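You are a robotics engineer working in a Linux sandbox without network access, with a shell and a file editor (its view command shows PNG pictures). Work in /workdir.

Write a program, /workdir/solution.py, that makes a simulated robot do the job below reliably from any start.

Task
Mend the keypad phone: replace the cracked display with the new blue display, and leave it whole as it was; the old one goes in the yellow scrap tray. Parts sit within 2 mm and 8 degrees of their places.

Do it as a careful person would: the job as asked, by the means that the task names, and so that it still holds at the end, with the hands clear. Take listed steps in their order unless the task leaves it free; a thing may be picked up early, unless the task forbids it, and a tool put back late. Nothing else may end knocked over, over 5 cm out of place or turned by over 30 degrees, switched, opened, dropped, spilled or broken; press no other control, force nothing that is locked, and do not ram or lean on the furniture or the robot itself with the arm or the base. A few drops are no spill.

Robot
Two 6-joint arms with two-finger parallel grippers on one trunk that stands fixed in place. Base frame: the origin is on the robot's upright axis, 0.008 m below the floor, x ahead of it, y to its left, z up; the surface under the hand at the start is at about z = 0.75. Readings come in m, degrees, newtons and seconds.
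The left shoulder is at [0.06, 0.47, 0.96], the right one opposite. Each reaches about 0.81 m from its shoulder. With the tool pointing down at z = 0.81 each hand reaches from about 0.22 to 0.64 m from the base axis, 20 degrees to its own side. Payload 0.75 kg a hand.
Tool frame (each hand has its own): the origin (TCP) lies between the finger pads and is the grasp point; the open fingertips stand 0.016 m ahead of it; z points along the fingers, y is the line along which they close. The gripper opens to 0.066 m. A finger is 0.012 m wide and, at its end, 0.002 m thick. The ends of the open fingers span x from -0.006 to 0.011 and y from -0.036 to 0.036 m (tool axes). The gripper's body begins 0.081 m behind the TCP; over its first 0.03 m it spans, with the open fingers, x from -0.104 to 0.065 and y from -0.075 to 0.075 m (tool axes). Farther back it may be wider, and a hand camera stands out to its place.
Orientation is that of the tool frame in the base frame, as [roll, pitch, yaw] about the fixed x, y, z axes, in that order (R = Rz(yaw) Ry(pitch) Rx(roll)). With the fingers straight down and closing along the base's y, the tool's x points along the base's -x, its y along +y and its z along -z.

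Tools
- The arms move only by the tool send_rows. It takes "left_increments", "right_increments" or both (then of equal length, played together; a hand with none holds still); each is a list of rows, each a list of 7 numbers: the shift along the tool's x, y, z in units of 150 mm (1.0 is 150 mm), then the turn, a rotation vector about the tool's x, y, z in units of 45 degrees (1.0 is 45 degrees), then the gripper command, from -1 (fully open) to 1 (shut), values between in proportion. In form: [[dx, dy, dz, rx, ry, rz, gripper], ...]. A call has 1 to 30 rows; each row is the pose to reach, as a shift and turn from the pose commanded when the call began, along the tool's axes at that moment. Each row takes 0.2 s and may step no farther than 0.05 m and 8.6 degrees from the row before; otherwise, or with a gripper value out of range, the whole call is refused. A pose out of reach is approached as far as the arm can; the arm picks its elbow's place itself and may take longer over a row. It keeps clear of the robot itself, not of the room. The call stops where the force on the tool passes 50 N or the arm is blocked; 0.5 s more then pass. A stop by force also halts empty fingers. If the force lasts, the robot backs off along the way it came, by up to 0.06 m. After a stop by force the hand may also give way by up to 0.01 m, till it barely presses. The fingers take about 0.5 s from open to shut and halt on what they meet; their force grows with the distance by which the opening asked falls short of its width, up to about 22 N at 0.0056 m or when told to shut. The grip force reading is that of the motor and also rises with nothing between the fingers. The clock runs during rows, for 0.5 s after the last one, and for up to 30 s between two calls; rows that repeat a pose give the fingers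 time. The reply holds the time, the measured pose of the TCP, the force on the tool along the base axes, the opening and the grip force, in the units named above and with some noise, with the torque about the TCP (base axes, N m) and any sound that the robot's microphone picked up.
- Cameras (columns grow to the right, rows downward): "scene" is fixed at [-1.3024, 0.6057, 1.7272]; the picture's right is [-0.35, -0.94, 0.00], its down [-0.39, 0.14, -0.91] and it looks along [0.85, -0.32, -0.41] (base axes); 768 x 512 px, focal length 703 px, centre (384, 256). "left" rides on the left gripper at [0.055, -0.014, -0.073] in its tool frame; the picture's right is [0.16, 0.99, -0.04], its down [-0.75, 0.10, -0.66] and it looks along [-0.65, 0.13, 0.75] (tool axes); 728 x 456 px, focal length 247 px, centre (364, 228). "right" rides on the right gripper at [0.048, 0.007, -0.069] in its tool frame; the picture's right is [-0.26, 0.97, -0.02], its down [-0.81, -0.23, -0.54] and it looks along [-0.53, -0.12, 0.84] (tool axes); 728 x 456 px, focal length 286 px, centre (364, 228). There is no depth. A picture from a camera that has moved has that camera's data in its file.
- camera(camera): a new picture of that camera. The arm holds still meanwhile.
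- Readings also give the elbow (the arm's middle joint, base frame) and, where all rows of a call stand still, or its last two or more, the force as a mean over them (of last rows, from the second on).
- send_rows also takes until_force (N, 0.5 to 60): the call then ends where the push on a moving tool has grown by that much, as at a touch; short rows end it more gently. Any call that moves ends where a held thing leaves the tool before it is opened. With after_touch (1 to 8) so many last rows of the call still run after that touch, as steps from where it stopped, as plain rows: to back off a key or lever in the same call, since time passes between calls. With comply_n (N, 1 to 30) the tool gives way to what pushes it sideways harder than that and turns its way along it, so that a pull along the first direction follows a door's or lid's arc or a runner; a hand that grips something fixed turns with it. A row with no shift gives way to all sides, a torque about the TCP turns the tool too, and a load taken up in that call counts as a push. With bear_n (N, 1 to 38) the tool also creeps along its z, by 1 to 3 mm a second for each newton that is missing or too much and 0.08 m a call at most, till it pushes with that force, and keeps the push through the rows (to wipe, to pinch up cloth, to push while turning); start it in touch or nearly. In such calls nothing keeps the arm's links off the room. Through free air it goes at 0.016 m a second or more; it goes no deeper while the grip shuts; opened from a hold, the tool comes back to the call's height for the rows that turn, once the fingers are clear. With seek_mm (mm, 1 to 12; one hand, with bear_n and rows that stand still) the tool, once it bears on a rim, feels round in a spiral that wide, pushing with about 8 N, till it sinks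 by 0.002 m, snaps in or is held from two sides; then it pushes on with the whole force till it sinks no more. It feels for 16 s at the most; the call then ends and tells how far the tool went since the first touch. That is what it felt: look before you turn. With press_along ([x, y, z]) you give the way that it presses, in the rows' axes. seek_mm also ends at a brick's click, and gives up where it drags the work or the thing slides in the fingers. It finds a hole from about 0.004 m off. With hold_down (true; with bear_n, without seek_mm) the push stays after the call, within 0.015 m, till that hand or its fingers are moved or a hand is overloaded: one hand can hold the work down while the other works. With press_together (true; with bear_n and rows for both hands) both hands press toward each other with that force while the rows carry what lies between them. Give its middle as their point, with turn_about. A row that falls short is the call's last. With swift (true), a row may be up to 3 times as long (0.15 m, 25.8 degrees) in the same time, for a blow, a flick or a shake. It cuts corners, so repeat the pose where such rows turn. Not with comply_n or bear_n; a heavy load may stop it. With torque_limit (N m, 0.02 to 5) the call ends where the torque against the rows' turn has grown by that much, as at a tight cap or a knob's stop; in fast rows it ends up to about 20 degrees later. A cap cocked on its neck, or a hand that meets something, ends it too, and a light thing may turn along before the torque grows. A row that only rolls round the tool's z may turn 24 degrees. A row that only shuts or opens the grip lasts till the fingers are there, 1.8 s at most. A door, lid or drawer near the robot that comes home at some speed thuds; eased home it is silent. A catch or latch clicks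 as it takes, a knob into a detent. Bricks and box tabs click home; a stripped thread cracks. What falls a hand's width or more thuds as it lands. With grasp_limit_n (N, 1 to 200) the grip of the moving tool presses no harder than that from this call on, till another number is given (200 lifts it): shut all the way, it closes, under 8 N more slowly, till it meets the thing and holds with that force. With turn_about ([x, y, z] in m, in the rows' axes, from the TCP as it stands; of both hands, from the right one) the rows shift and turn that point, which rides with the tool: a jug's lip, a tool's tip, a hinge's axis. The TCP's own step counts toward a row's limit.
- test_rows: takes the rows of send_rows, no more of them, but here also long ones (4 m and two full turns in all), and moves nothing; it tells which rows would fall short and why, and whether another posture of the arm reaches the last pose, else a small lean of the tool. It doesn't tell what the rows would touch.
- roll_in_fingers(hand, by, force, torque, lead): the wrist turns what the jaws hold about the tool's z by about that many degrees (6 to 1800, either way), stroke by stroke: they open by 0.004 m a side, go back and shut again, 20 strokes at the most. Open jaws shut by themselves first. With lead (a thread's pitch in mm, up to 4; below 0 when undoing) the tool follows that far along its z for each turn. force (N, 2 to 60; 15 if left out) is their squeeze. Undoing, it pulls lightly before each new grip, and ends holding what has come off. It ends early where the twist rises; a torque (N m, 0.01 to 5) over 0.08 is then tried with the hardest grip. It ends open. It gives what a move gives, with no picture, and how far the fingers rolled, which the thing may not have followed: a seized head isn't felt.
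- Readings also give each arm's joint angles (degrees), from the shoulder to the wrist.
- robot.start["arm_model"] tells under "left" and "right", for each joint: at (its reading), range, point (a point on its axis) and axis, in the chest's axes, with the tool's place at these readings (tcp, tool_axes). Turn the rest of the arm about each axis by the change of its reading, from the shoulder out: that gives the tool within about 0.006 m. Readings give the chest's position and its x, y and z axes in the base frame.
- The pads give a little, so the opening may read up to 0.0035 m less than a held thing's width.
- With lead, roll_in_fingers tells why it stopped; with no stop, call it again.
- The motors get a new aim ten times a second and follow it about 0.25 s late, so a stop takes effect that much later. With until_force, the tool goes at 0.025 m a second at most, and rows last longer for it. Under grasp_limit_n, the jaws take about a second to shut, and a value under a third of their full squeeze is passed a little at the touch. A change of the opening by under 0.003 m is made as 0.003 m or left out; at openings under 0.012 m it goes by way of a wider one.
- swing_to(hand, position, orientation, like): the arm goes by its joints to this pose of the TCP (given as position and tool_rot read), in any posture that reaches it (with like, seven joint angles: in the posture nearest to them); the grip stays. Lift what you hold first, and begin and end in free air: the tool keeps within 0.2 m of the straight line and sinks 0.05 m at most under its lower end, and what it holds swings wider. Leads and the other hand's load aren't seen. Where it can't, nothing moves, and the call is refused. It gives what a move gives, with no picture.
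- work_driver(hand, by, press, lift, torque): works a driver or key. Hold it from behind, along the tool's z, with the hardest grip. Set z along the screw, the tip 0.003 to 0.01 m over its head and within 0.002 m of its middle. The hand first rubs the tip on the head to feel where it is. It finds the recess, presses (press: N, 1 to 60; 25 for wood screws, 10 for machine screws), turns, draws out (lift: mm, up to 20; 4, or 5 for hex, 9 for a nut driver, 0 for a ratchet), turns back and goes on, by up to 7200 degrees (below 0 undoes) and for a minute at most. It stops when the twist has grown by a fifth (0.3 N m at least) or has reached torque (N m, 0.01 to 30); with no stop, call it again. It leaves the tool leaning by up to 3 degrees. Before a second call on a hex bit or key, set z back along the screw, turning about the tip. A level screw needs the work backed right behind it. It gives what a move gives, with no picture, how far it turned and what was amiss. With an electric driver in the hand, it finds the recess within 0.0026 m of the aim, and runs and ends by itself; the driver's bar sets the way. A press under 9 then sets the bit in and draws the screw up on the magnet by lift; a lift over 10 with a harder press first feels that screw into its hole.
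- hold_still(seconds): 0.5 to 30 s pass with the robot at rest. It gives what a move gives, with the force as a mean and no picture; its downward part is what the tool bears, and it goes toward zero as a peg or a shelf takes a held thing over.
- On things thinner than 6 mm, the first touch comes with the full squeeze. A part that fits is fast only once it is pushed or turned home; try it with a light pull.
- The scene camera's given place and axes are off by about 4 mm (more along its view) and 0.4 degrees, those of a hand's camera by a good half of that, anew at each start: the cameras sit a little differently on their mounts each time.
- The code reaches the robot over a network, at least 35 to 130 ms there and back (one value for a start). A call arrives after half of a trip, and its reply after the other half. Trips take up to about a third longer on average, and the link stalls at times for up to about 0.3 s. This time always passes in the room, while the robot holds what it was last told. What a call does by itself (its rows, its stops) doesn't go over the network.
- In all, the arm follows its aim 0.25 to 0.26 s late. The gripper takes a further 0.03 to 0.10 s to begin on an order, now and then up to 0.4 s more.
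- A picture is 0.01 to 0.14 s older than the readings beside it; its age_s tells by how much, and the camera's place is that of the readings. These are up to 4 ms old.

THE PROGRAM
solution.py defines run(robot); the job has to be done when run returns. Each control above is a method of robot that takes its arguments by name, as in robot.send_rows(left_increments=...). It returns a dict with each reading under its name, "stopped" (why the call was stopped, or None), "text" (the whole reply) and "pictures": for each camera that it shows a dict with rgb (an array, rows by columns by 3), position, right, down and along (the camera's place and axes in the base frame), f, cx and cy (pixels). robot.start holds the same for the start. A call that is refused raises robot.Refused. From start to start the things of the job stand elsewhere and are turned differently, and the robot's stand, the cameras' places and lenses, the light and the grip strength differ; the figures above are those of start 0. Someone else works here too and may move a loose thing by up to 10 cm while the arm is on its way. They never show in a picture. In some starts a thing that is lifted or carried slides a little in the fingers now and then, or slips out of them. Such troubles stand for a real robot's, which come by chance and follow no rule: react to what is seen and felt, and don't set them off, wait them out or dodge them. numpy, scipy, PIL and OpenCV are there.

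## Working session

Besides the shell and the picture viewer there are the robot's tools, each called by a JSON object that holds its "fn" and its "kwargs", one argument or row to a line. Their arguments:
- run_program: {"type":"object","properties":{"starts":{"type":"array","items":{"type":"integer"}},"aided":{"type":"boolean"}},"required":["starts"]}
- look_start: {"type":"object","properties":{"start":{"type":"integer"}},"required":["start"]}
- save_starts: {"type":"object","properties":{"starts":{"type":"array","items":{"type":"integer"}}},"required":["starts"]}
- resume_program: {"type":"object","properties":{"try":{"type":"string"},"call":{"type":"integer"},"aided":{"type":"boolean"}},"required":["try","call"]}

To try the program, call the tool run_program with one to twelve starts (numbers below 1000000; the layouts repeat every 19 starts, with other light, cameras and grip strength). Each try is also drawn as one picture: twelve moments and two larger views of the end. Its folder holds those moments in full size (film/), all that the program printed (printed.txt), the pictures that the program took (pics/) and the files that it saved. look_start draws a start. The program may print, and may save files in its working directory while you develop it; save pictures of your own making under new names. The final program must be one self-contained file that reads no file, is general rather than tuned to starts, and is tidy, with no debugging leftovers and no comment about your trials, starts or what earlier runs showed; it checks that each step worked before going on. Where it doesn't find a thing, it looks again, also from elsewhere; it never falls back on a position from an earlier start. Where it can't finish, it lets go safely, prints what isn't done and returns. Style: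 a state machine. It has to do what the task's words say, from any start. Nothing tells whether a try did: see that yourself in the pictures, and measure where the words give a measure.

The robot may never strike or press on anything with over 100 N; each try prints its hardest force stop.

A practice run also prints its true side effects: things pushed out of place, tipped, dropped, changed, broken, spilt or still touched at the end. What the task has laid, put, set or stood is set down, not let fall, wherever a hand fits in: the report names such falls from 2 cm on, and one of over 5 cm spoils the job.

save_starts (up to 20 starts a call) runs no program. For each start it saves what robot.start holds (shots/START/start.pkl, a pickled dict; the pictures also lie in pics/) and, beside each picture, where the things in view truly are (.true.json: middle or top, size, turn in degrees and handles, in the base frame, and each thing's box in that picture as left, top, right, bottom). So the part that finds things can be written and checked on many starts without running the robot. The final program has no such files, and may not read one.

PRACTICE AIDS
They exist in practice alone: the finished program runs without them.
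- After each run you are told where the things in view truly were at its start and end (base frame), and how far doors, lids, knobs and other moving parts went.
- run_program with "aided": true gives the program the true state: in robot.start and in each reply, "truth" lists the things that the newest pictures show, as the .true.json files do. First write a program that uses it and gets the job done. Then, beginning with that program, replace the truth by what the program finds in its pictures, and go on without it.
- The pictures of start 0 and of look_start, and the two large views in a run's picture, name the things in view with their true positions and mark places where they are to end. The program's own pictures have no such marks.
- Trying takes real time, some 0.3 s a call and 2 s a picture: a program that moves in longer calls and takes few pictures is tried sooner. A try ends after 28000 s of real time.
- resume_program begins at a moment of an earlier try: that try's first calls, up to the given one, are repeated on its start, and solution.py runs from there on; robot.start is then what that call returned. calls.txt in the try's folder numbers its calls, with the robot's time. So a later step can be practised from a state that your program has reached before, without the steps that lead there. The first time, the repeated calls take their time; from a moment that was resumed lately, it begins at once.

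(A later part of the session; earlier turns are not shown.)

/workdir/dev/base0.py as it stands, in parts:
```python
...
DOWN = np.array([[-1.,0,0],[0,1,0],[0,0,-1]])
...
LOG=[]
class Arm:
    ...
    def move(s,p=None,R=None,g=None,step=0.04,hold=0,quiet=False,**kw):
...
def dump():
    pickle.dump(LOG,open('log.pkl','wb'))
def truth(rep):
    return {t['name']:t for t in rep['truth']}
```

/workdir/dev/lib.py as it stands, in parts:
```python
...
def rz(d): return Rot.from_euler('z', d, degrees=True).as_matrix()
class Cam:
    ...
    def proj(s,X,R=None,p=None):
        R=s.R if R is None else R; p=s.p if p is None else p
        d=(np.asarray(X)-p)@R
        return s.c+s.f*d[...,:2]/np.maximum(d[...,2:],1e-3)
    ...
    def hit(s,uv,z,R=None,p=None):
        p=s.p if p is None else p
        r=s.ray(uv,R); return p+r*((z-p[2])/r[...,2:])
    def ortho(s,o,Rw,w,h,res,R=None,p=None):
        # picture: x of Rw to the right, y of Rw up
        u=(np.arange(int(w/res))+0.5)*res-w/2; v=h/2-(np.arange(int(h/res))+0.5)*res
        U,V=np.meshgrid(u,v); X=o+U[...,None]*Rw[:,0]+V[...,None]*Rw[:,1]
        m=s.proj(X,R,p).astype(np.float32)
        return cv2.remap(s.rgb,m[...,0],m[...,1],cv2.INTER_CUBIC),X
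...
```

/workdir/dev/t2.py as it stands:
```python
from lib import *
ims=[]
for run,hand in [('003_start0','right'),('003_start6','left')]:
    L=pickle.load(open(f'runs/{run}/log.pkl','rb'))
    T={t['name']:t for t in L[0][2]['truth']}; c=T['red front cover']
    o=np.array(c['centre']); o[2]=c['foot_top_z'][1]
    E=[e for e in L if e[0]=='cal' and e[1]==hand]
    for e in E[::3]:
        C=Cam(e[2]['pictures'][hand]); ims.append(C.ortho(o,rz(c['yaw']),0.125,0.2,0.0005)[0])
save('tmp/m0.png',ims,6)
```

View /workdir/tmp/m0.png

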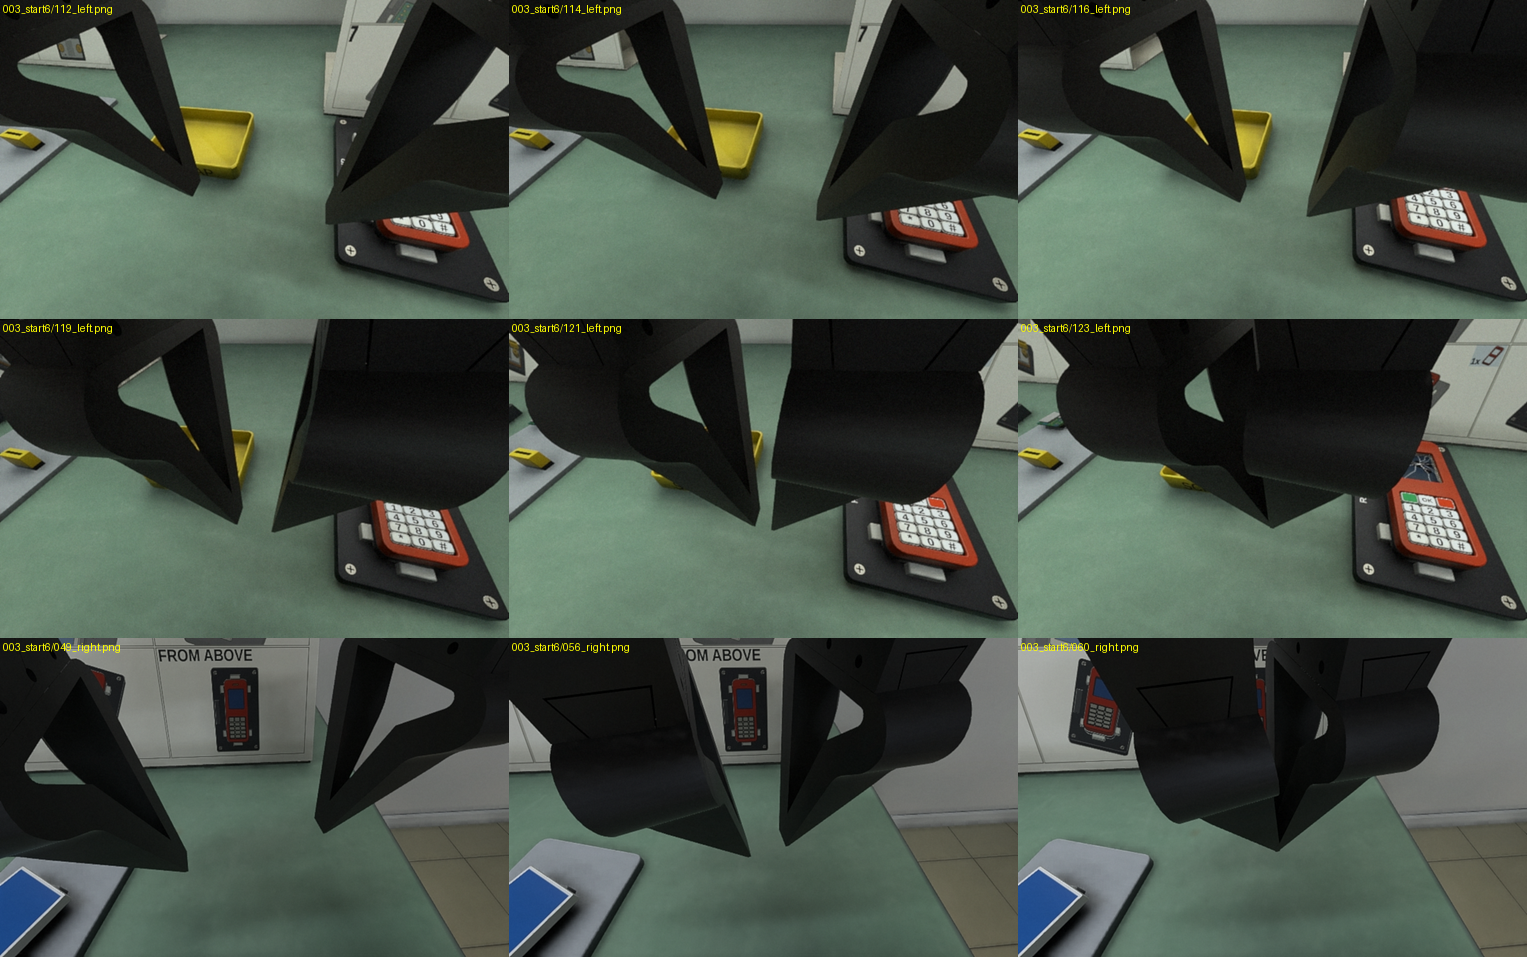

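```bash
cd /workdir; rm tmp/m0.png; python3 dev/t2.py
```

```text
(no output)
```

View /workdir/tmp/m0.png

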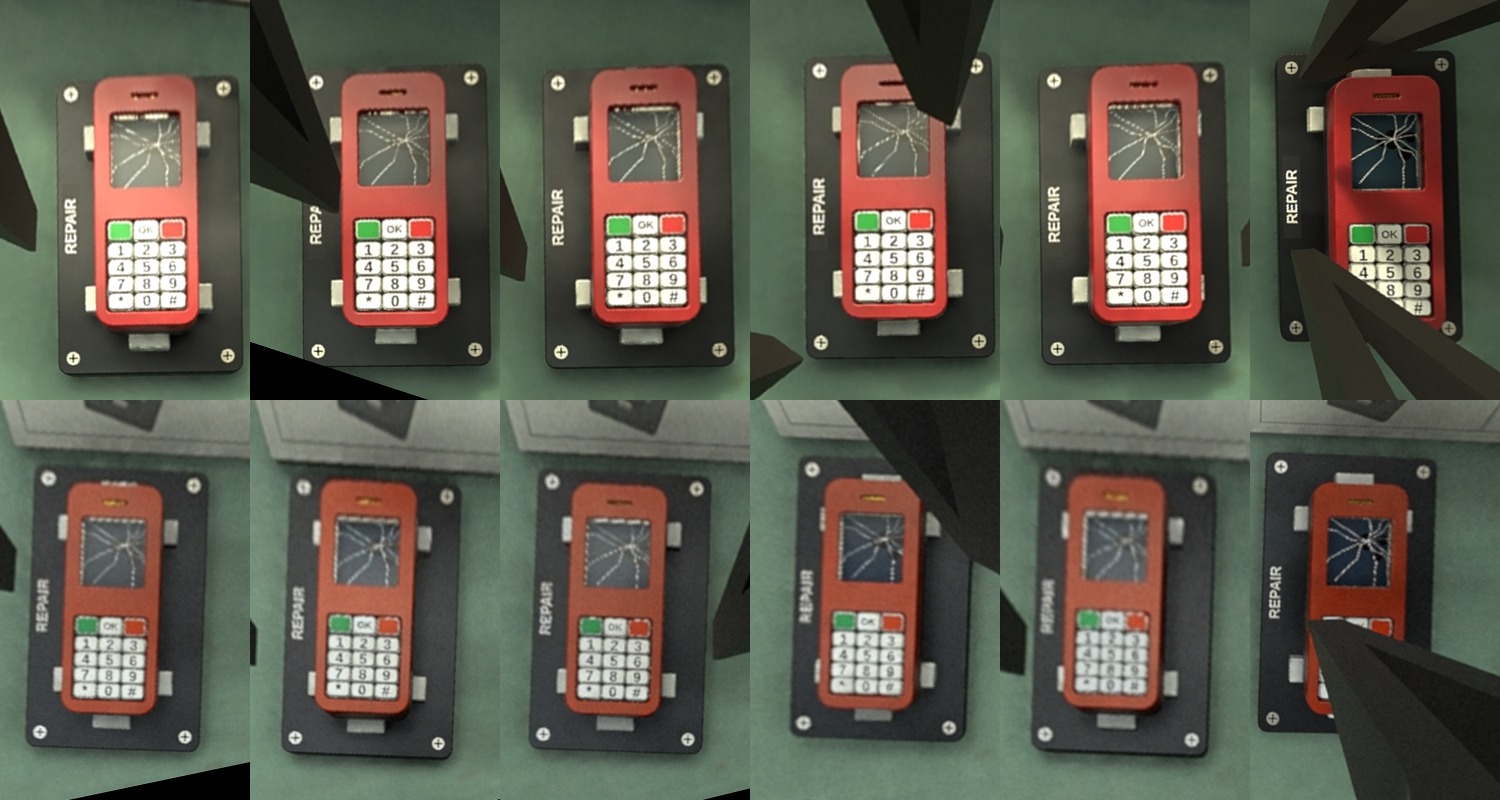

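```bash
cd /workdir; cat > dev/t3.py <<'EOF'
from lib import *
import sys
def load(run,hand):
    L=pickle.load(open(f'runs/{run}/log.pkl','rb'))
    T={t['name']:t for t in L[0][2]['truth']}; c=T['red front cover']
    o=np.array(c['centre']); o[2]=c['foot_top_z'][1]
    return L,[e for e in L if e[0]=='cal' and e[1]==hand],o,rz(c['yaw']),c['size'][1]/0.126,T
def gray(im): return cv2.cvtColor(im,cv2.COLOR_RGB2GRAY).astype(np.float32)
def green(C,o,Rw):
    im,X=C.ortho(o,Rw,0.125,0.2,0.0005); im=im.astype(float)
    m=(im[...,1]-np.maximum(im[...,0],im[...,2]))/(im.sum(2)+30); m=cv2.GaussianBlur(m,(0,0),5)
    y,x=np.unravel_index(m.argmax(),m.shape); return X[y,x],m.max()
L,E,o,Rw,s,T=load('003_start0','right')
C0=Cam(E[12][2]['pictures']['right']); im,X=C0.ortho(o,Rw,0.125,0.2,0.0005)
px=[(54,80),(210,75),(57,348),(216,346)]+[(119+27*i+0.3*j,y) for j,y in enumerate([223,245,262,280,298]) for i in range(3)]+[(54,215)]
P0=np.array([X[int(y),int(x)] for x,y in px]); uv0=C0.proj(P0)
hz=np.array([-0.02]*4+[-0.001]*15+[-0.02])
P0=np.array([C0.hit(u,o[2]+h) for u,h in zip(uv0,hz)])
res=0.00025
TP=[gray(C0.ortho(p,Rw,0.011,0.011 if i!=19 else 0.03,res)[0]) for i,p in enumerate(P0)]
M=(P0-P0[:4].mean(0))@Rw; M[:,2]=hz
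out={}
for run,hand in [('003_start0','right'),('003_start0','left'),('003_start6','right'),('003_start6','left')]:
    L,E,o,Rw,s,T=load(run,hand)
    W=o+(M*s)@Rw.T
    V=[]
    for e in E:
        C=Cam(e[2]['pictures'][hand]); g,sc=green(C,o,Rw)
        if sc<0.12: continue
        V.append(dict(e=e,C=C,R=C.R.copy(),p=C.p+(W[4]-g)*[1,1,0]))
    for it,sr in enumerate([0.005,0.003,0.0015,0.001]):
        for v in V:
            C=v['C']; obs={}
            for i,w in enumerate(W):
                t=TP[i]
                a,X=C.ortho(w,Rw,(t.shape[1]*res+2*sr)*s+1e-9,(t.shape[0]*res+2*sr)*s+1e-9,res*s,v['R'],v['p'])
                if (a.sum(2)==0).mean()>0.03: continue
                r=cv2.matchTemplate(gray(a),t,cv2.TM_CCOEFF_NORMED); y,x=np.unravel_index(r.argmax(),r.shape)
                if r.max()<(0.6 if it==0 else 0.72) or not(0<x<r.shape[1]-1 and 0<y<r.shape[0]-1): continue
                dx=0.5*(r[y,x-1]-r[y,x+1])/(r[y,x-1]-2*r[y,x]+r[y,x+1]); dy=0.5*(r[y-1,x]-r[y+1,x])/(r[y-1,x]-2*r[y,x]+r[y+1,x])
                q=w+Rw[:,0]*(x+dx-(r.shape[1]-1)/2)*res*s-Rw[:,1]*(y+dy-(r.shape[0]-1)/2)*res*s
                obs[i]=C.proj(q,v['R'],v['p'])
            v['obs']=obs
        V=[v for v in V if len(v['obs'])>=7 and sum(i<4 for i in v['obs'])>=(2 if it else 0)]
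        def un(x): return W+x[:60].reshape(-1,3)*1e-3,[(Rot.from_rotvec(y[:3]*0.01).as_matrix()@v['R'],v['p']+y[3:]*1e-3) for v,y in zip(V,x[60:].reshape(-1,6))]
        def f(x):
            w,ps=un(x); r=[x[:60]*(2 if it==0 else 0.05)]
            for v,(R,p) in zip(V,ps):
                k=list(v['obs']); r.append((v['C'].proj(w[k],R,p)-np.array([v['obs'][i] for i in k])).ravel())
            r.append(x[60:]*0.01)
            return np.concatenate(r)
        so=least_squares(f,np.zeros(60+6*len(V)),loss='soft_l1',f_scale=0.5,max_nfev=30)
        W,ps=un(so.x)
        for v,(R,p) in zip(V,ps): v['R']=R; v['p']=p
    print(run,hand,len(V),'rms',np.sqrt(np.mean(so.fun[60:-6*len(V)]**2)))
    out[run,hand]=dict(W=W,o=o,Rw=Rw,s=s,model=L[0][2]['arm_model'][hand],V=[dict(q=v['e'][3][hand+'_joint angles'],rep=v['e'][3],Rr=v['C'].R,pr=v['C'].p,R=v['R'],p=v['p'],obs=v['obs'],f=v['C'].f,c=v['C'].c) for v in V])
    if run=='003_start0' and hand=='right':
        for v in V: print(len(v['obs']),v['e'][3][hand+'_joint angles'],Rot.from_matrix(v['R']@v['C'].R.T).as_rotvec(degrees=True).round(2),((v['p']-v['C'].p)*1000).round(1))
pickle.dump(out,open('tmp/ba.pkl','wb'))
EOF
time python3 dev/t3.py
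```

```text
003_start0 right 18 rms 0.04969787342043718
20 [54.6, 25.6, 0.0, 91.1, 4.0, 58.3, 52.4] [ 1.44 -0.54  0.15] [-4.   6.4  2.3]
19 [49.5, 26.2, 0.0, 90.5, 7.5, 62.4, 46.1] [ 1.27 -0.71  0.08] [-3.1  5.3  1.3]
20 [54.5, 26.2, 0.0, 84.0, 2.9, 72.0, 53.7] [ 1.44 -0.57  0.2 ] [-4.   5.4  2.2]
19 [52.8, 35.9, 0.0, 72.6, -0.3, 78.6, 53.1] [ 1.41 -0.67  0.27] [-3.1  5.8  0.6]
20 [61.0, 45.3, 0.0, 49.3, 3.0, 91.4, 60.8] [ 1.48 -0.46  0.16] [-6.3  8.6  2.1]
20 [57.3, 45.8, 0.0, 48.6, 2.0, 86.4, 57.3] [ 1.52 -0.51  0.21] [-4.6  9.   2.5]
20 [56.2, 42.3, 0.0, 62.6, 3.0, 86.0, 56.3] [ 1.42 -0.61  0.2 ] [-4.9  6.8  0.5]
15 [51.3, 26.8, 0.0, 79.8, 0.5, 83.9, 51.7] [ 1.28 -0.72  0.25] [-3.4  4.3  1.6]
19 [54.3, 37.6, 0.0, 65.5, 7.9, 81.8, 22.6] [ 1.41 -0.57  0.06] [-6.   6.8  1.6]
20 [55.5, 39.7, 0.0, 64.6, -0.8, 86.1, -4.1] [ 1.56 -0.61  0.39] [-6.9  4.2 -0.2]
10 [43.0, 37.1, 0.0, 68.2, 2.5, 80.4, -47.2] [ 1.21 -1.05  0.15] [-4.2  1.9  0.6]
19 [49.5, 42.4, 0.0, 69.7, 6.4, 79.6, 2.3] [ 1.28 -0.78  0.13] [-6.   5.  -1.6]
20 [56.3, 47.9, 0.0, 55.0, 2.7, 88.3, 56.7] [ 1.39 -0.58  0.18] [-5.1  7.3 -0.3]
17 [54.3, 52.4, 0.0, 46.1, 7.8, 87.3, 83.4] [ 1.32 -0.64  0.05] [-3.2  8.5  0.8]
16 [50.2, 43.3, 0.0, 69.6, 13.6, 64.9, 104.6] [ 1.05 -0.66 -0.12] [-0.5  7.   0.8]
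14 [50.2, 43.0, 0.0, 72.1, 8.0, 53.7, 135.9] [ 1.26 -0.66  0.06] [1.1 5.8 1.9]
20 [50.4, 52.6, 0.0, 38.1, 11.1, 92.3, 96.2] [ 1.19 -0.74 -0.01] [-1.4  8.4  2.3]
19 [52.3, 36.0, 0.0, 83.6, 3.4, 57.5, 50.8] [ 1.42 -0.63  0.17] [-3.3  6.9  0.2]
003_start0 left 12 rms 0.04761871579921209
003_start6 right 2 rms 0.0224910699916418
003_start6 left 17 rms 0.044710741440497706
real	0m9.391s
user	0m15.404s
sys	0m0.168s
```

```bash
cd /workdir; cat > dev/t4.py <<'EOF'
from lib import *
D=pickle.load(open('tmp/ba.pkl','rb'))
J=[0,1,3,4,5,6]
def chain(m,q):
    R=np.eye(3); t=np.zeros(3); A=[];P=[]
    for j in J:
        a=np.array(m['axis'][j]); a/=np.linalg.norm(a); p=np.array(m['point'][j])+[0,0,0.96]
        A.append(R@a); P.append(R@p+t)
        Q=Rot.from_rotvec(a*np.radians(q[j]-m['at'][j])).as_matrix()
        t=t+R@(p-Q@p); R=R@Q
    return np.array(A),np.array(P),R@(np.array(m['tcp'])+[0,0,0.96])+t
def grav(A,P,tcp,cam):
    ms=[(1,0.79,P[1]+0.74*(P[2]-P[1])),(2,0.32,(P[2]+P[3])/2),(3,0.41,(P[3]+P[4])/2),(4,0.115,(P[4]+P[5])/2),(5,0.6,P[5]+0.1*(tcp-P[5])),(5,0.2,cam)]
    return np.array([sum(m*np.cross(c-P[j],[0,0,-9.81])@A[j] for k,m,c in ms if k>=j) for j in range(6)])
for key,d in D.items():
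    V=d['V']
    if len(V)<8: continue
    for v in V:
        v['A'],v['P'],tcp=chain(d['model'],v['q']); v['g']=grav(v['A'],v['P'],tcp,v['pr']); v['fk']=tcp-v['rep'][key[1]+'_position']
    print(key,'fk err',np.abs([v['fk'] for v in V]).max(0)*1000)
    print(np.min([v['g'] for v in V],0),np.max([v['g'] for v in V],0))
    def pose(v,dq,mt):
        R=v['Rr']@Rot.from_rotvec(np.radians(mt[:3])).as_matrix(); p=v['pr']+v['Rr']@mt[3:]*1e-3
        for j in range(5,-1,-1):
            Q=Rot.from_rotvec(v['A'][j]*np.radians(dq[j])).as_matrix(); R=Q@R; p=Q@(p-v['P'][j])+v['P'][j]
        return R,p
    for mode in ['off','grav','free']:
        def f(x):
            W=d['W']+x[:60].reshape(-1,3)*1e-3; off=x[60:66]; mt=x[66:72]; k=x[72:78]; fr=x[79:].reshape(-1,6) if mode=='free' else np.zeros((len(V),6))
            r=[]
            for v,e in zip(V,fr):
                R,p=pose(v,off+e+(k*v['g'] if mode!='off' else 0),mt); ks=list(v['obs']); c=(W[ks]-p)@R
                r.append((v['c']+v['f']*(1+x[78]*.01)*c[:,:2]/c[:,2:]-np.array([v['obs'][i] for i in ks])).ravel()/0.1)
            r=np.concatenate(r); f.n=len(r)
            return np.concatenate([r,off/3,mt[:3]/0.25,mt[3:]/2.5,k/1,[x[78]/0.5],fr.ravel()/0.15,(W[:4].mean(0)-d['o'])[:2]/0.0005,[(W[4:19,2].mean()-d['o'][2]+0.001)/0.001],(W[:4,2]-W[:4,2].mean())/0.0002])
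        so=least_squares(f,np.zeros(79+(6*len(V) if mode=='free' else 0)))
        x=so.x; W=d['W']+x[:60].reshape(-1,3)*1e-3
        print(mode,'rms px',np.sqrt(np.mean(so.fun[:f.n]**2))*0.1,'off',x[60:66].round(2),'mt',x[66:72].round(2),'k',x[72:78].round(2),'f%',x[78].round(2))
    print(np.hstack([x[79:].reshape(-1,6),[v['g'] for v in V]]).round(2))
    print((((W-d['o'])@d['Rw'])*1000/d['s']).round(1)[[0,1,2,3,4,6,16,18,19]].tolist())
EOF
time python3 dev/t4.py
```

```text
('003_start0', 'right') fk err [0.6715 0.5803 0.4274]
[ 0.      7.6195  3.4288 -0.2789 -0.2913 -0.0099] [0.     9.9881 3.9842 0.0146 0.262  0.0147]
off rms px 0.19515207123305775 off [ 0.68 -0.22 -0.03 -0.06 -1.57  1.69] mt [ 0.15  0.66 -0.97  2.25 -1.67  4.74] k [0. 0. 0. 0. 0. 0.] f% 0.05
grav rms px 0.18406361111840105 off [ 0.66  0.09  0.06 -0.04 -1.51  1.49] mt [ 0.19  0.54 -0.79  2.46 -2.12  5.42] k [-0.   -0.02 -0.06  0.07  0.24  0.38] f% 0.11
free rms px 0.0507455392296948 off [ 0.56 -0.81  0.16  0.13 -1.47  0.32] mt [ 0.07  0.01 -0.02  2.9  -2.97  3.87] k [0.   0.03 0.1  0.3  0.41 0.13] f% 0.1
[[-0.01 -0.   -0.1   0.06  0.06 -0.01  0.    7.64  3.63 -0.13  0.04 -0.01]
 [-0.07  0.01 -0.02  0.02  0.04 -0.07  0.    7.62  3.55 -0.17 -0.04 -0.01]
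 [-0.05 -0.03 -0.06  0.03  0.07 -0.07  0.    7.75  3.69 -0.12 -0.08  0.  ]
 [-0.06  0.02 -0.06 -0.03  0.04 -0.07  0.    8.54  3.64 -0.07 -0.17  0.01]
 [ 0.09 -0.   -0.06  0.01  0.01  0.12  0.    9.44  3.86 -0.14 -0.14  0.01]
 [ 0.05 -0.01 -0.06  0.03 -0.04  0.07  0.    9.56  3.95 -0.12 -0.05 -0.  ]
 [ 0.01  0.   -0.03 -0.01  0.05 -0.01  0.    9.03  3.65 -0.13 -0.23  0.01]
 [-0.04 -0.05 -0.02 -0.07  0.1  -0.04  0.    7.74  3.62 -0.09 -0.23  0.01]
 [-0.01  0.02 -0.08  0.09  0.01 -0.02  0.    8.78  3.75 -0.18 -0.16 -0.01]
 [ 0.04 -0.02  0.07  0.03 -0.09 -0.08  0.    8.81  3.62  0.01 -0.27  0.  ]
 [-0.02 -0.08  0.07 -0.06 -0.07  0.    0.    8.7   3.7   0.01 -0.17 -0.01]
 [ 0.01  0.08  0.06  0.03 -0.08 -0.04  0.    8.82  3.43 -0.12 -0.29 -0.01]
 [ 0.03  0.01  0.07 -0.01  0.    0.05  0.    9.42  3.68 -0.13 -0.23  0.01]
 [ 0.04 -0.03  0.11 -0.04 -0.03  0.06  0.    9.87  3.87 -0.22 -0.1   0.01]
 [-0.01  0.05  0.02 -0.02  0.02  0.08  0.    9.24  3.79 -0.27  0.06  0.01]
 [-0.01  0.03  0.01  0.01 -0.03  0.01  0.    9.33  3.91 -0.14  0.26 -0.  ]
 [ 0.05 -0.04  0.05 -0.09  0.02  0.07  0.    9.99  3.98 -0.28 -0.03  0.01]
 [-0.03  0.04  0.02  0.04 -0.07 -0.05  0.    8.4   3.49 -0.12  0.   -0.01]]
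[[-44.9, 75.3, -20.3], [41.5, 76.3, -20.1], [-43.0, -75.3, -20.3], [43.9, -74.1, -20.0], [-13.8, -14.7, -1.2], [12.4, -14.9, -1.1], [-13.3, -51.6, -1.3], [12.7, -51.6, -1.1], [-44.8, -0.8, -20.8]]
('003_start0', 'left') fk err [0.537  0.6039 0.785 ]
[ 0.      9.1703  3.762  -0.2881 -0.185  -0.0106] [ 0.     10.6646  4.1739 -0.0393  0.262   0.0145]
off rms px 0.7745296317771266 off [ 1.46  6.11 -2.38 -4.38  0.62 10.66] mt [ 0.37 -5.14  6.3  10.59  3.41 -1.38] k [0. 0. 0. 0. 0. 0.] f% 3.3
grav rms px 0.5154816256345169 off [ 1.67  1.73  6.66 -4.86  0.62  4.33] mt [-0.62 -0.87  1.02  4.74  3.72 -4.07] k [ 0.    0.1  -2.22 -2.32 -0.43 -0.32] f% 0.63
free rms px 0.05207208752014795 off [ 1.55  0.59  2.   -4.56  0.96  2.71] mt [0.16 0.14 0.07 3.43 2.39 0.03] k [ 0.    0.12 -1.06  0.27  0.45  0.2 ] f% -0.03
[[ 0.02 -0.01 -0.1   0.03 -0.15  0.19  0.   10.32  3.95 -0.21 -0.01 -0.01]
 [ 0.13  0.04  0.05 -0.06 -0.06  0.08  0.    9.34  3.86 -0.27 -0.06 -0.01]
 [-0.1   0.02 -0.06 -0.02 -0.04 -0.19  0.    9.92  3.95 -0.12 -0.04  0.  ]
 [ 0.04  0.01  0.07 -0.05 -0.06 -0.06  0.    9.17  3.84 -0.18  0.02 -0.01]
 [ 0.03 -0.04 -0.03 -0.03  0.   -0.05  0.    9.73  3.89 -0.19 -0.05 -0.  ]
 [ 0.02  0.04  0.08  0.09  0.12  0.15  0.   10.26  3.76 -0.2  -0.18  0.01]
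 [ 0.02  0.02 -0.03 -0.02  0.02 -0.08  0.    9.73  3.97 -0.17  0.05 -0.01]
 [ 0.    0.13 -0.01  0.   -0.11  0.1   0.   10.34  4.17 -0.29  0.18  0.01]
 [-0.06 -0.03 -0.14  0.    0.08 -0.2   0.   10.49  4.15 -0.04  0.15 -0.  ]
 [ 0.   -0.04  0.02 -0.02  0.07  0.14  0.   10.66  4.14 -0.14  0.18 -0.  ]
 [-0.04 -0.05  0.03  0.02  0.09  0.13  0.   10.63  4.11 -0.15  0.15 -0.  ]
 [-0.07 -0.08  0.12  0.04  0.02 -0.22  0.    9.51  3.99 -0.14  0.26 -0.01]]
[[-42.3, 73.7, -19.7], [42.1, 73.4, -19.8], [-42.4, -73.6, -20.0], [42.4, -73.6, -19.9], [-13.0, -14.9, -1.3], [12.5, -15.5, -1.3], [-13.0, -50.9, -1.3], [12.4, -51.3, -1.2], [-43.2, -0.9, -20.2]]
('003_start6', 'left') fk err [0.6937 0.6289 0.5795]
[ 0.      7.6168  2.7969 -0.2484 -0.2515 -0.0086] [0.     9.1868 3.6712 0.0974 0.1046 0.0176]
off rms px 0.2101944680102716 off [ 0.26 -0.33 -0.15  0.74 -0.59  0.35] mt [ 0.02  0.62 -1.05 -1.73  0.4   7.25] k [0. 0. 0. 0. 0. 0.] f% -0.05
grav rms px 0.19932991780306816 off [ 0.26  0.05 -0.47  0.72 -0.66  0.63] mt [-0.02  0.34 -0.82 -1.15  0.89  6.71] k [ 0.    0.    0.1  -0.11 -0.16 -1.77] f% 0.15
free rms px 0.04526317790669632 off [ 0.03 -0.18  0.12  1.12 -0.76  1.62] mt [ 0.09 -0.12 -0.1  -0.69  0.11  5.76] k [ 0.   -0.02  0.02  0.25  0.32  0.06] f% 0.02
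[[-0.01  0.01 -0.03 -0.03 -0.01  0.02  0.    8.46  3.42 -0.17 -0.02 -0.01]
 [ 0.01  0.04  0.03 -0.02 -0.02 -0.03  0.    7.84  2.9  -0.19 -0.11 -0.  ]
 [-0.04  0.    0.06  0.01  0.02 -0.07  0.    7.62  2.94 -0.2  -0.21  0.01]
 [ 0.05 -0.02 -0.04  0.01 -0.04  0.04  0.    8.26  3.1  -0.07 -0.05  0.  ]
 [ 0.03  0.02 -0.03  0.02  0.01 -0.04  0.    7.69  2.8  -0.12  0.01 -0.01]
 [ 0.05  0.05 -0.06 -0.01  0.    0.01  0.    8.28  2.94 -0.13 -0.06 -0.  ]
 [-0.02 -0.02  0.03 -0.05  0.04  0.06  0.    8.56  3.22 -0.15 -0.21  0.01]
 [ 0.01  0.04 -0.07 -0.02  0.01  0.02  0.    8.22  3.08 -0.12  0.02 -0.01]
 [ 0.06 -0.01  0.08  0.01  0.04 -0.01  0.    8.17  3.01 -0.25 -0.1   0.01]
 [-0.03 -0.03  0.06 -0.04 -0.    0.04  0.    8.66  3.51 -0.25  0.06  0.01]
 [ 0.    0.06  0.04  0.03  0.03  0.    0.    8.97  3.28 -0.03  0.1  -0.  ]
 [-0.05  0.03  0.01 -0.05 -0.04  0.05  0.    9.19  3.67 -0.23  0.06  0.  ]
 [-0.09 -0.12 -0.05  0.09  0.01 -0.03  0.    8.48  3.54 -0.13 -0.03  0.  ]
 [-0.03  0.01  0.01 -0.06 -0.01 -0.    0.    7.63  3.07 -0.12 -0.16 -0.  ]
 [ 0.01 -0.01  0.02 -0.01 -0.05 -0.03  0.    7.94  2.89  0.1  -0.23  0.02]
 [ 0.03 -0.03 -0.    0.02 -0.02  0.02  0.    8.    3.11 -0.07 -0.25  0.  ]
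 [ 0.01 -0.   -0.08  0.09  0.02 -0.06  0.    8.03  3.14 -0.19 -0.02 -0.01]]
[[-43.5, 75.6, -18.4], [43.1, 75.5, -18.6], [-43.2, -75.6, -18.4], [43.9, -75.3, -18.6], [-13.1, -15.0, -0.8], [13.1, -15.6, -0.8], [-13.2, -52.1, -0.6], [13.0, -52.5, -0.7], [-44.2, -0.8, -18.8]]
real	0m11.613s
user	0m20.268s
sys	0m0.056s
```

```bash
cd /workdir; cat > dev/t5.py <<'EOF'
from lib import *
exec(open('dev/t4.py').read().split('for key,d')[0].split('\n',1)[1])
for key,d in D.items():
    V=d['V']
    if len(V)<8: continue
    L=pickle.load(open(f'runs/{key[0]}/log.pkl','rb')); E=[e for e in L if e[0]=='cal' and e[1]==key[1]]
    Q=np.array([e[3][key[1]+'_joint angles'] for e in E])[:,J]
    for v in V:
        v['A'],v['P'],tcp=chain(d['model'],v['q']); v['g']=grav(v['A'],v['P'],tcp,v['pr']); v['qq']=np.array(v['q'])[J]
        i=np.abs(Q-v['qq']).sum(1).argmin(); v['sg']=np.clip((Q[i]-Q[max(i-1,0)])/0.3,-1,1)
    q0=np.mean([v['qq'] for v in V],0)
    def pose(v,dq,mt,ln):
        R=v['Rr']@Rot.from_rotvec(np.radians(mt[:3])).as_matrix(); p=v['pr']+v['Rr']@mt[3:]*1e-3
        Qs=Rot.from_rotvec(v['A']*np.radians(dq)[:,None]).as_matrix()
        for j in range(5,-1,-1):
            R=Qs[j]@R; p=Qs[j]@(p-v['P'][j])+v['P'][j]
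        return R,p+0.01*(ln[0]*(v['P'][2]-v['P'][1])+ln[1]*(v['P'][4]-v['P'][2]))
    print(key)
    for mode in ['g','gb','gl','gq','gqs','gqb','gqsb','gqsbl']:
        def f(x):
            W=d['W']+x[:60].reshape(-1,3)*1e-3; off,mt,k,b,q1,q2=x[60:96].reshape(6,6); ln=x[96:98]
            r=[]
            for v in V:
                u=np.radians(v['qq']-q0)
                R,p=pose(v,off+k*v['g']+('b' in mode)*b*v['sg']+('q' in mode)*q1*np.sin(u)+('s' in mode)*q2*(np.cos(u)-1),mt,ln*('l' in mode)); ks=list(v['obs']); c=(W[ks]-p)@R
                r.append((v['c']+v['f']*c[:,:2]/c[:,2:]-np.array([v['obs'][i] for i in ks])).ravel()/0.1)
            r=np.concatenate(r); f.n=len(r)
            return np.concatenate([r,off/3,mt[:3]/0.25,mt[3:]/2.5,k/0.5,b/0.3,q1/1,q2/1,ln/0.5,(W[:4].mean(0)-d['o'])[:2]/0.0005,[(W[4:19,2].mean()-d['o'][2]+0.001)/0.001],(W[:4,2]-W[:4,2].mean())/0.0002])
        so=least_squares(f,np.zeros(98))
        x=so.x;  W=d['W']+x[:60].reshape(-1,3)*1e-3
        print(mode,'rms px %.3f'%(np.sqrt(np.mean(so.fun[:f.n]**2))*0.1),'len',np.linalg.norm(W[0]-W[2])/d['s'])
        if mode in('gqb','gqsbl'): print(x[60:96].reshape(6,6).round(2),x[96:])
EOF
time python3 dev/t5.py
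```

```text
('003_start0', 'right')
g rms px 0.184 len 0.14942645964121537
gb rms px 0.172 len 0.14942739783103698
gl rms px 0.181 len 0.1485902262739985
gq rms px 0.171 len 0.1516964234731103
gqs rms px 0.154 len 0.15167549259841465
gqb rms px 0.159 len 0.15174370284770583
[[ 0.69 -0.91  0.76 -0.12 -1.    0.99]
 [ 0.18  0.24 -0.32  2.97 -3.6   6.75]
 [-0.    0.04 -0.26 -0.53  0.52 -0.02]
 [ 0.   -0.   -0.02 -0.01 -0.01  0.01]
 [ 0.93  0.81  0.75 -0.51  0.35  0.08]
 [ 0.    0.    0.    0.    0.    0.  ]] [0. 0.]
gqsb rms px 0.129 len 0.15129178808604837
gqsbl rms px 0.129 len 0.15049978813997777
[[ 0.7  -1.3   1.36 -0.12 -1.32  1.22]
 [ 0.24  0.33 -0.54  2.92 -2.48  5.87]
 [-0.    0.09 -0.37 -0.08  0.66 -1.8 ]
 [-0.   -0.01 -0.02 -0.03 -0.    0.02]
 [ 0.85  0.31  0.51  0.3   0.42  0.  ]
 [-3.54 -0.97 -0.17  0.38  0.19  0.12]] [-0.6297 -0.6214]
('003_start0', 'left')
g rms px 0.517 len 0.1489414060395333
gb rms px 0.399 len 0.14638756132780528
gl rms px 0.497 len 0.14844678353920646
gq rms px 0.337 len 0.16226570771956314
gqs rms px 0.316 len 0.16599289407324744
gqb rms px 0.316 len 0.16190727122441007
[[ 1.6   8.47 -6.23 -4.56  1.32  2.66]
 [-0.11  0.09  0.07  2.96 -5.18 -0.97]
 [-0.   -0.77  0.96 -0.83  1.03 -0.09]
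 [ 0.02 -0.05 -0.02  0.04  0.03  0.04]
 [ 4.37  8.03  5.85  1.02  4.79  0.06]
 [ 0.    0.    0.    0.    0.    0.  ]] [0. 0.]
gqsb rms px 0.280 len 0.16658730851351142
gqsbl rms px 0.216 len 0.15202688658310234
[[  1.45  22.55 -16.48  -4.51   0.56   2.54]
 [  0.17   0.06   0.01   3.68  -1.01  -0.58]
 [  0.    -1.84   2.65   0.25   2.48  -0.13]
 [  0.02  -0.02  -0.     0.04   0.06   0.  ]
 [  0.24   6.87   5.54   0.65   5.07  -0.02]
 [  1.99   4.54   1.09  -0.11  -1.51   0.16]] [ 3.055  -7.5193]
('003_start6', 'left')
g rms px 0.200 len 0.14920795495326097
gb rms px 0.183 len 0.14944546077925105
gl rms px 0.198 len 0.14907315904237803
gq rms px 0.191 len 0.14892123587201886
gqs rms px 0.174 len 0.14985246028458807
gqb rms px 0.165 len 0.1510807047699643
[[ 0.31 -2.23  0.23  0.5   0.01  1.16]
 [-0.35  0.07 -0.31 -0.92  0.51  6.09]
 [ 0.    0.25 -0.17 -2.05 -0.74  1.24]
 [-0.    0.05  0.03  0.02  0.01 -0.01]
 [ 0.82 -0.89  0.14 -1.45 -0.23  0.01]
 [ 0.    0.    0.    0.    0.    0.  ]] [0. 0.]
gqsb rms px 0.149 len 0.1513957581080326
gqsbl rms px 0.148 len 0.15098232523881078
[[ 0.31 -1.45 -0.77  0.59 -0.25  1.13]
 [-0.19  0.02 -0.29 -0.8   0.43  6.6 ]
 [ 0.    0.18  0.08 -1.2  -0.55  1.24]
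 [-0.01  0.04  0.03  0.01  0.01 -0.01]
 [ 0.74 -0.27  0.72 -0.93  0.1   0.02]
 [ 2.64  5.51 -0.5   1.47 -0.02  0.1 ]] [-0.4784 -0.2578]
real	0m23.290s
user	0m44.127s
sys	0m0.268s
```

```bash
cd /workdir
cat > dev/kin0.py <<'EOF'
JN=[0,1,3,4,5,6]
class Kin:
    def __init__(s,m,chest):
        s.A=np.array(m['axis'])[JN]; s.A/=np.linalg.norm(s.A,axis=1)[:,None]; s.P=np.array(m['point'])[JN]+chest
        s.q0=np.radians(m['at'])[JN]; s.t=np.array(m['tcp'])+chest; s.R=Rot.from_matrix(np.array(m['tool_axes']).T).as_matrix()
    def fk(s,q):
        Q=Rot.from_rotvec(s.A*(q-s.q0)[:,None]).as_matrix(); R=np.eye(3); t=np.zeros(3); A=[];P=[]
        for j in range(6):
            A.append(R@s.A[j]); P.append(R@s.P[j]+t); t=t+R@(s.P[j]-Q[j]@s.P[j]); R=R@Q[j]
        return R@s.t+t,R@s.R,np.array(A),np.array(P)
    def jac(s,q):
        p,R,A,P=s.fk(q); return np.vstack([np.cross(A,p-P).T,A.T])
    def ik(s,p,R,q):
        q=q.copy()
        for i in range(30):
            a,b,A,P=s.fk(q); e=np.r_[p-a,Rot.from_matrix(R@b.T).as_rotvec()]
            if np.abs(e).max()<1e-8: break
            d=np.linalg.solve(np.vstack([np.cross(A,a-P).T,A.T]),e); q+=d*min(1,0.3/np.abs(d).max())
        return q
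EOF
cat dev/base0.py dev/kin0.py > solution.py; cat >> solution.py <<'EOF'
def run(robot):
    T=truth(robot.start); ph=np.array(T['red front cover']['centre']); zt=T['yellow scrap tray']['foot_top_z'][0]
    L=Arm(robot,'left'); A=Arm(robot,'right')
    st={k:v for k,v in robot.start.items() if k!='pictures'}
    LOG.append(('start',None,st,None,None,None))
    H,O,sg=(A,L,1) if ph[1]<0 else (L,A,-1)
    K=Kin(robot.start['arm_model'][H.n],[0,0,0.96])
    def rec(tag): LOG.append((tag,H.n,None,H.rep,H.cp,H.cR))
    H.move(quiet=True); rec('zero')
    H.move(hold=10,quiet=True); rec('zero')
    O.move([0.3,0.35*sg,ph[2]+0.25],DOWN)
    for n,p in enumerate([ph+[0,0,0.1],[0.3,-0.22*sg,ph[2]+0.08]]):
        H.move(p,DOWN,hold=2)
        q=K.ik(H.cp,H.cR,np.radians(H.rep[H.n+'_joint angles'])[JN])
        for a in list(range(0,8))+list(range(8,-8,-1))+list(range(-8,9)):
            p,R,_,_=K.fk(q+np.radians(a*0.15)*np.array([1,1,-1,2,2,4])); H.move(p,R,quiet=True); rec('loop%d'%n)
    H.move([0.3,-0.22*sg,zt+0.04],DOWN,hold=2)
    for k in range(20):
        H.move(H.cp-[0,0,0.002],quiet=True); rec('touch')
    for k in range(20):
        H.move(H.cp+[0,0,0.002],quiet=True); rec('touch')
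    rep=H.move(H.cp-[0,0,0.05],until_force=4); rec('uf'); print([ (k,v) for k,v in rep.items() if k not in st])
    for k in range(3):
        H.move(H.cp+[0,0,0.01]); rec('uf')
    dump()
EOF
```

```text
(no output)
```

{"fn": "run_program", "kwargs": {
  "starts": [0,1],
  "aided": true
}}

```text
start 0: the program ran to its end; ended at 107 s after 132 calls; force stops 0; side effects: none; picture: runs/004_start0/film.png
truly, at the start (base frame, m): new blue display middle [0.4, -0.235, 0.766], turned 83.0 degrees; white keypad middle [0.35, -0.061, 0.775], turned -88.0 degrees; keypad phone body middle [0.381, -0.06, 0.766], turned -88.0 degrees; steel display clamp middle [0.406, -0.059, 0.774], turned -88.0 degrees; red front cover middle [0.381, -0.06, 0.776], turned -88.0 degrees; cracked display middle [0.404, -0.059, 0.772], turned -88.0 degrees; scrap top [0.406, 0.135, 0.754], turned -101.0 degrees; spare part board middle [0.401, -0.233, 0.756], turned -100.0 degrees; leaflet middle [0.615, -0.121, 0.9], turned -98.0 degrees; yellow scrap tray middle [0.406, 0.135, 0.762], turned -101.0 degrees; brass thumb nut middle [0.29, 0.352, 0.765], turned -84.0 degrees; yellow screen adapter middle [0.372, 0.361, 0.768], turned -84.0 degrees
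truly, at the end (base frame, m): new blue display middle [0.4, -0.235, 0.766], turned 83.0 degrees; white keypad middle [0.35, -0.061, 0.775], turned -88.0 degrees; keypad phone body middle [0.381, -0.06, 0.766], turned -88.0 degrees; steel display clamp middle [0.406, -0.059, 0.774], turned -88.0 degrees; red front cover middle [0.381, -0.06, 0.776], turned -88.0 degrees; cracked display middle [0.404, -0.059, 0.772], turned -88.0 degrees; scrap top [0.406, 0.135, 0.754], turned -101.0 degrees; spare part board middle [0.401, -0.233, 0.756], turned -100.0 degrees; brass thumb nut middle [0.29, 0.352, 0.765], turned -84.0 degrees; yellow screen adapter middle [0.372, 0.361, 0.768], turned -84.0 degrees; brass thumb nut middle [0.281, 0.436, 0.765], turned -84.0 degrees; red power adapter middle [0.363, 0.445, 0.768], turned -84.0 degrees; fixture parts board middle [0.368, 0.404, 0.756], turned -84.0 degrees; blue processor board middle [0.459, 0.371, 0.766], turned -84.0 degrees; green radio board middle [0.449, 0.454, 0.766], turned -84.0 degrees; leaflet middle [0.615, -0.121, 0.9], turned -98.0 degrees
left t 5.5 cmd [0.3   0.35  1.026] err mm [-0.5 -0.6 -0.1] rot [-0.2  0.4  0.1] F [ 2.9 -1.5  0.9] w 0.0659 0.1 None []
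right t 7.6 cmd [ 0.381 -0.06   0.876] err mm [-1.6 -2.8  2.4] rot [-0.3  0.  -0.1] F [-2.9 -4.6  0.8] w 0.0659 0.1 None []
right t 40.2 cmd [ 0.3   -0.22   0.856] err mm [ 0.1  2.2 -2.2] rot [-0.3  0.5 -0.3] F [ 2.8  2.9 -0.7] w 0.0659 0.1 None []
right t 72.4 cmd [ 0.3  -0.22  0.79] err mm [1.  4.7 6.9] rot [ 0.5 -0.3 -0.1] F [ 0.3 -0.1  1.3] w 0.0659 0.0 None []
right t 104.3 cmd [ 0.3  -0.22  0.74] err mm [ 2.4  2.1 25.9] rot [ 0.2 -0.4  0.1] F [-0.1 -0.2  2.9] w 0.0657 0.1 stopped in row 2 (right hand): the force on the tool changed by as much as was asked; the commanded pose now lies on the row's line, as far along as the tool got []
[("right joints allow a turn about the tool's z of", [130.0, -220.0]), ('stopped in row 2 (right hand)', "the force on the tool changed by as much as was asked; the commanded pose now lies on the row's line, as far along as the tool got"), ('pictures', {})]
right t 105.0 cmd [ 0.3  -0.22  0.75] err mm [ 0.8  0.3 20.2] rot [-0.3  0.1  0.1] F [ 1.6  1.7 -2.6] w 0.0659 0.2 None []
right t 105.8 cmd [ 0.3  -0.22  0.76] err mm [ 0.3 -0.3 20.3] rot [-0.3  0.1  0.1] F [ 0.7  1.5 -3.1] w 0.0659 0.1 None []
right t 106.5 cmd [ 0.3  -0.22  0.77] err mm [-0.3 -0.9 20.4] rot [-0.4  0.1  0.1] F [ 1.3  1.4 -2.4] w 0.0659 0.1 None []

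start 1: the program ran to its end; ended at 110 s after 132 calls; force stops 0; side effects: none; picture: runs/004_start1/film.png
truly, at the start (base frame, m): new blue display middle [0.503, -0.13, 0.761], turned -80.0 degrees; white keypad middle [0.444, 0.073, 0.766], turned -89.0 degrees; keypad phone body middle [0.475, 0.073, 0.758], turned -89.0 degrees; steel display clamp middle [0.5, 0.074, 0.766], turned -89.0 degrees; red front cover middle [0.475, 0.073, 0.767], turned -89.0 degrees; cracked display middle [0.498, 0.074, 0.764], turned -89.0 degrees; scrap top [0.494, 0.24, 0.748], turned -91.0 degrees; yellow scrap tray middle [0.494, 0.24, 0.756], turned -91.0 degrees; blue processor board middle [0.486, 0.413, 0.76], turned -148.0 degrees; spare part board middle [0.504, -0.132, 0.751], turned -88.0 degrees; yellow screen adapter middle [0.442, 0.483, 0.762], turned -148.0 degrees; green radio board middle [0.551, 0.454, 0.76], turned -148.0 degrees; fixture parts board middle [0.475, 0.504, 0.751], turned -148.0 degrees; red power adapter middle [0.507, 0.524, 0.762], turned -148.0 degrees; brass thumb nut middle [0.4, 0.55, 0.759], turned -148.0 degrees; brass thumb nut middle [0.465, 0.59, 0.759], turned -148.0 degrees
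truly, at the end (base frame, m): new blue display middle [0.503, -0.13, 0.761], turned -80.0 degrees; white keypad middle [0.444, 0.073, 0.766], turned -89.0 degrees; keypad phone body middle [0.475, 0.073, 0.758], turned -89.0 degrees; steel display clamp middle [0.5, 0.074, 0.766], turned -89.0 degrees; red front cover middle [0.475, 0.073, 0.767], turned -89.0 degrees; cracked display middle [0.498, 0.074, 0.764], turned -89.0 degrees; scrap top [0.494, 0.24, 0.748], turned -91.0 degrees; yellow scrap tray middle [0.494, 0.24, 0.756], turned -91.0 degrees; blue processor board middle [0.486, 0.413, 0.76], turned -148.0 degrees; yellow screen adapter middle [0.442, 0.483, 0.762], turned -148.0 degrees; fixture parts board middle [0.475, 0.504, 0.751], turned -148.0 degrees; brass thumb nut middle [0.4, 0.55, 0.759], turned -148.0 degrees; green radio board middle [0.551, 0.454, 0.76], turned -148.0 degrees; red power adapter middle [0.507, 0.524, 0.762], turned -148.0 degrees; brass thumb nut middle [0.465, 0.59, 0.759], turned -148.0 degrees; spare part board middle [0.504, -0.132, 0.751], turned -88.0 degrees
right t 5.5 cmd [ 0.3   -0.35   1.017] err mm [ 2.1  0.8 -0.7] rot [ 0.2 -0.1 -0.1] F [1.7 1.4 0.2] w 0.0661 0.0 None []
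left t 7.8 cmd [0.475 0.073 0.867] err mm [0.  0.1 1.9] rot [ 0.2 -0.1 -0.3] F [-5.6  5.3 -0.6] w 0.0661 0.2 None []
left t 41.9 cmd [0.3   0.22  0.847] err mm [ 1.   0.7 -3.4] rot [0.5 0.2 0.4] F [ 2.4 -2.3 -0.3] w 0.0661 0.1 None []
left t 75.1 cmd [0.3   0.22  0.784] err mm [ 3.1 -3.1  5.4] rot [-0.3 -0.7  0.2] F [1.4 0.2 1.8] w 0.0661 0.1 None []
left t 108.2 cmd [0.3   0.22  0.734] err mm [ 3.8 -2.  25.4] rot [-0.1 -0.6  0.2] F [ 0.7 -1.4  2.3] w 0.0658 0.0 stopped in row 2 (left hand): the force on the tool changed by as much as was asked; the commanded pose now lies on the row's line, as far along as the tool got []
[("left joints allow a turn about the tool's z of", [220.0, -130.0]), ('stopped in row 2 (left hand)', "the force on the tool changed by as much as was asked; the commanded pose now lies on the row's line, as far along as the tool got"), ('pictures', {})]
left t 109.0 cmd [0.3   0.22  0.744] err mm [ 1.7  0.3 20.3] rot [ 0.6 -0.  -0.1] F [ 1.9 -2.9 -2.4] w 0.0661 0.0 None []
left t 109.7 cmd [0.3   0.22  0.754] err mm [ 1.2  0.8 20.2] rot [ 0.6 -0.  -0.1] F [ 0.9 -0.9 -2.4] w 0.0661 0.1 None []
left t 110.5 cmd [0.3   0.22  0.764] err mm [ 0.7  1.4 19.8] rot [ 0.7  0.1 -0.1] F [ 2.1 -1.2 -2.6] w 0.0661 0.1 None []
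```

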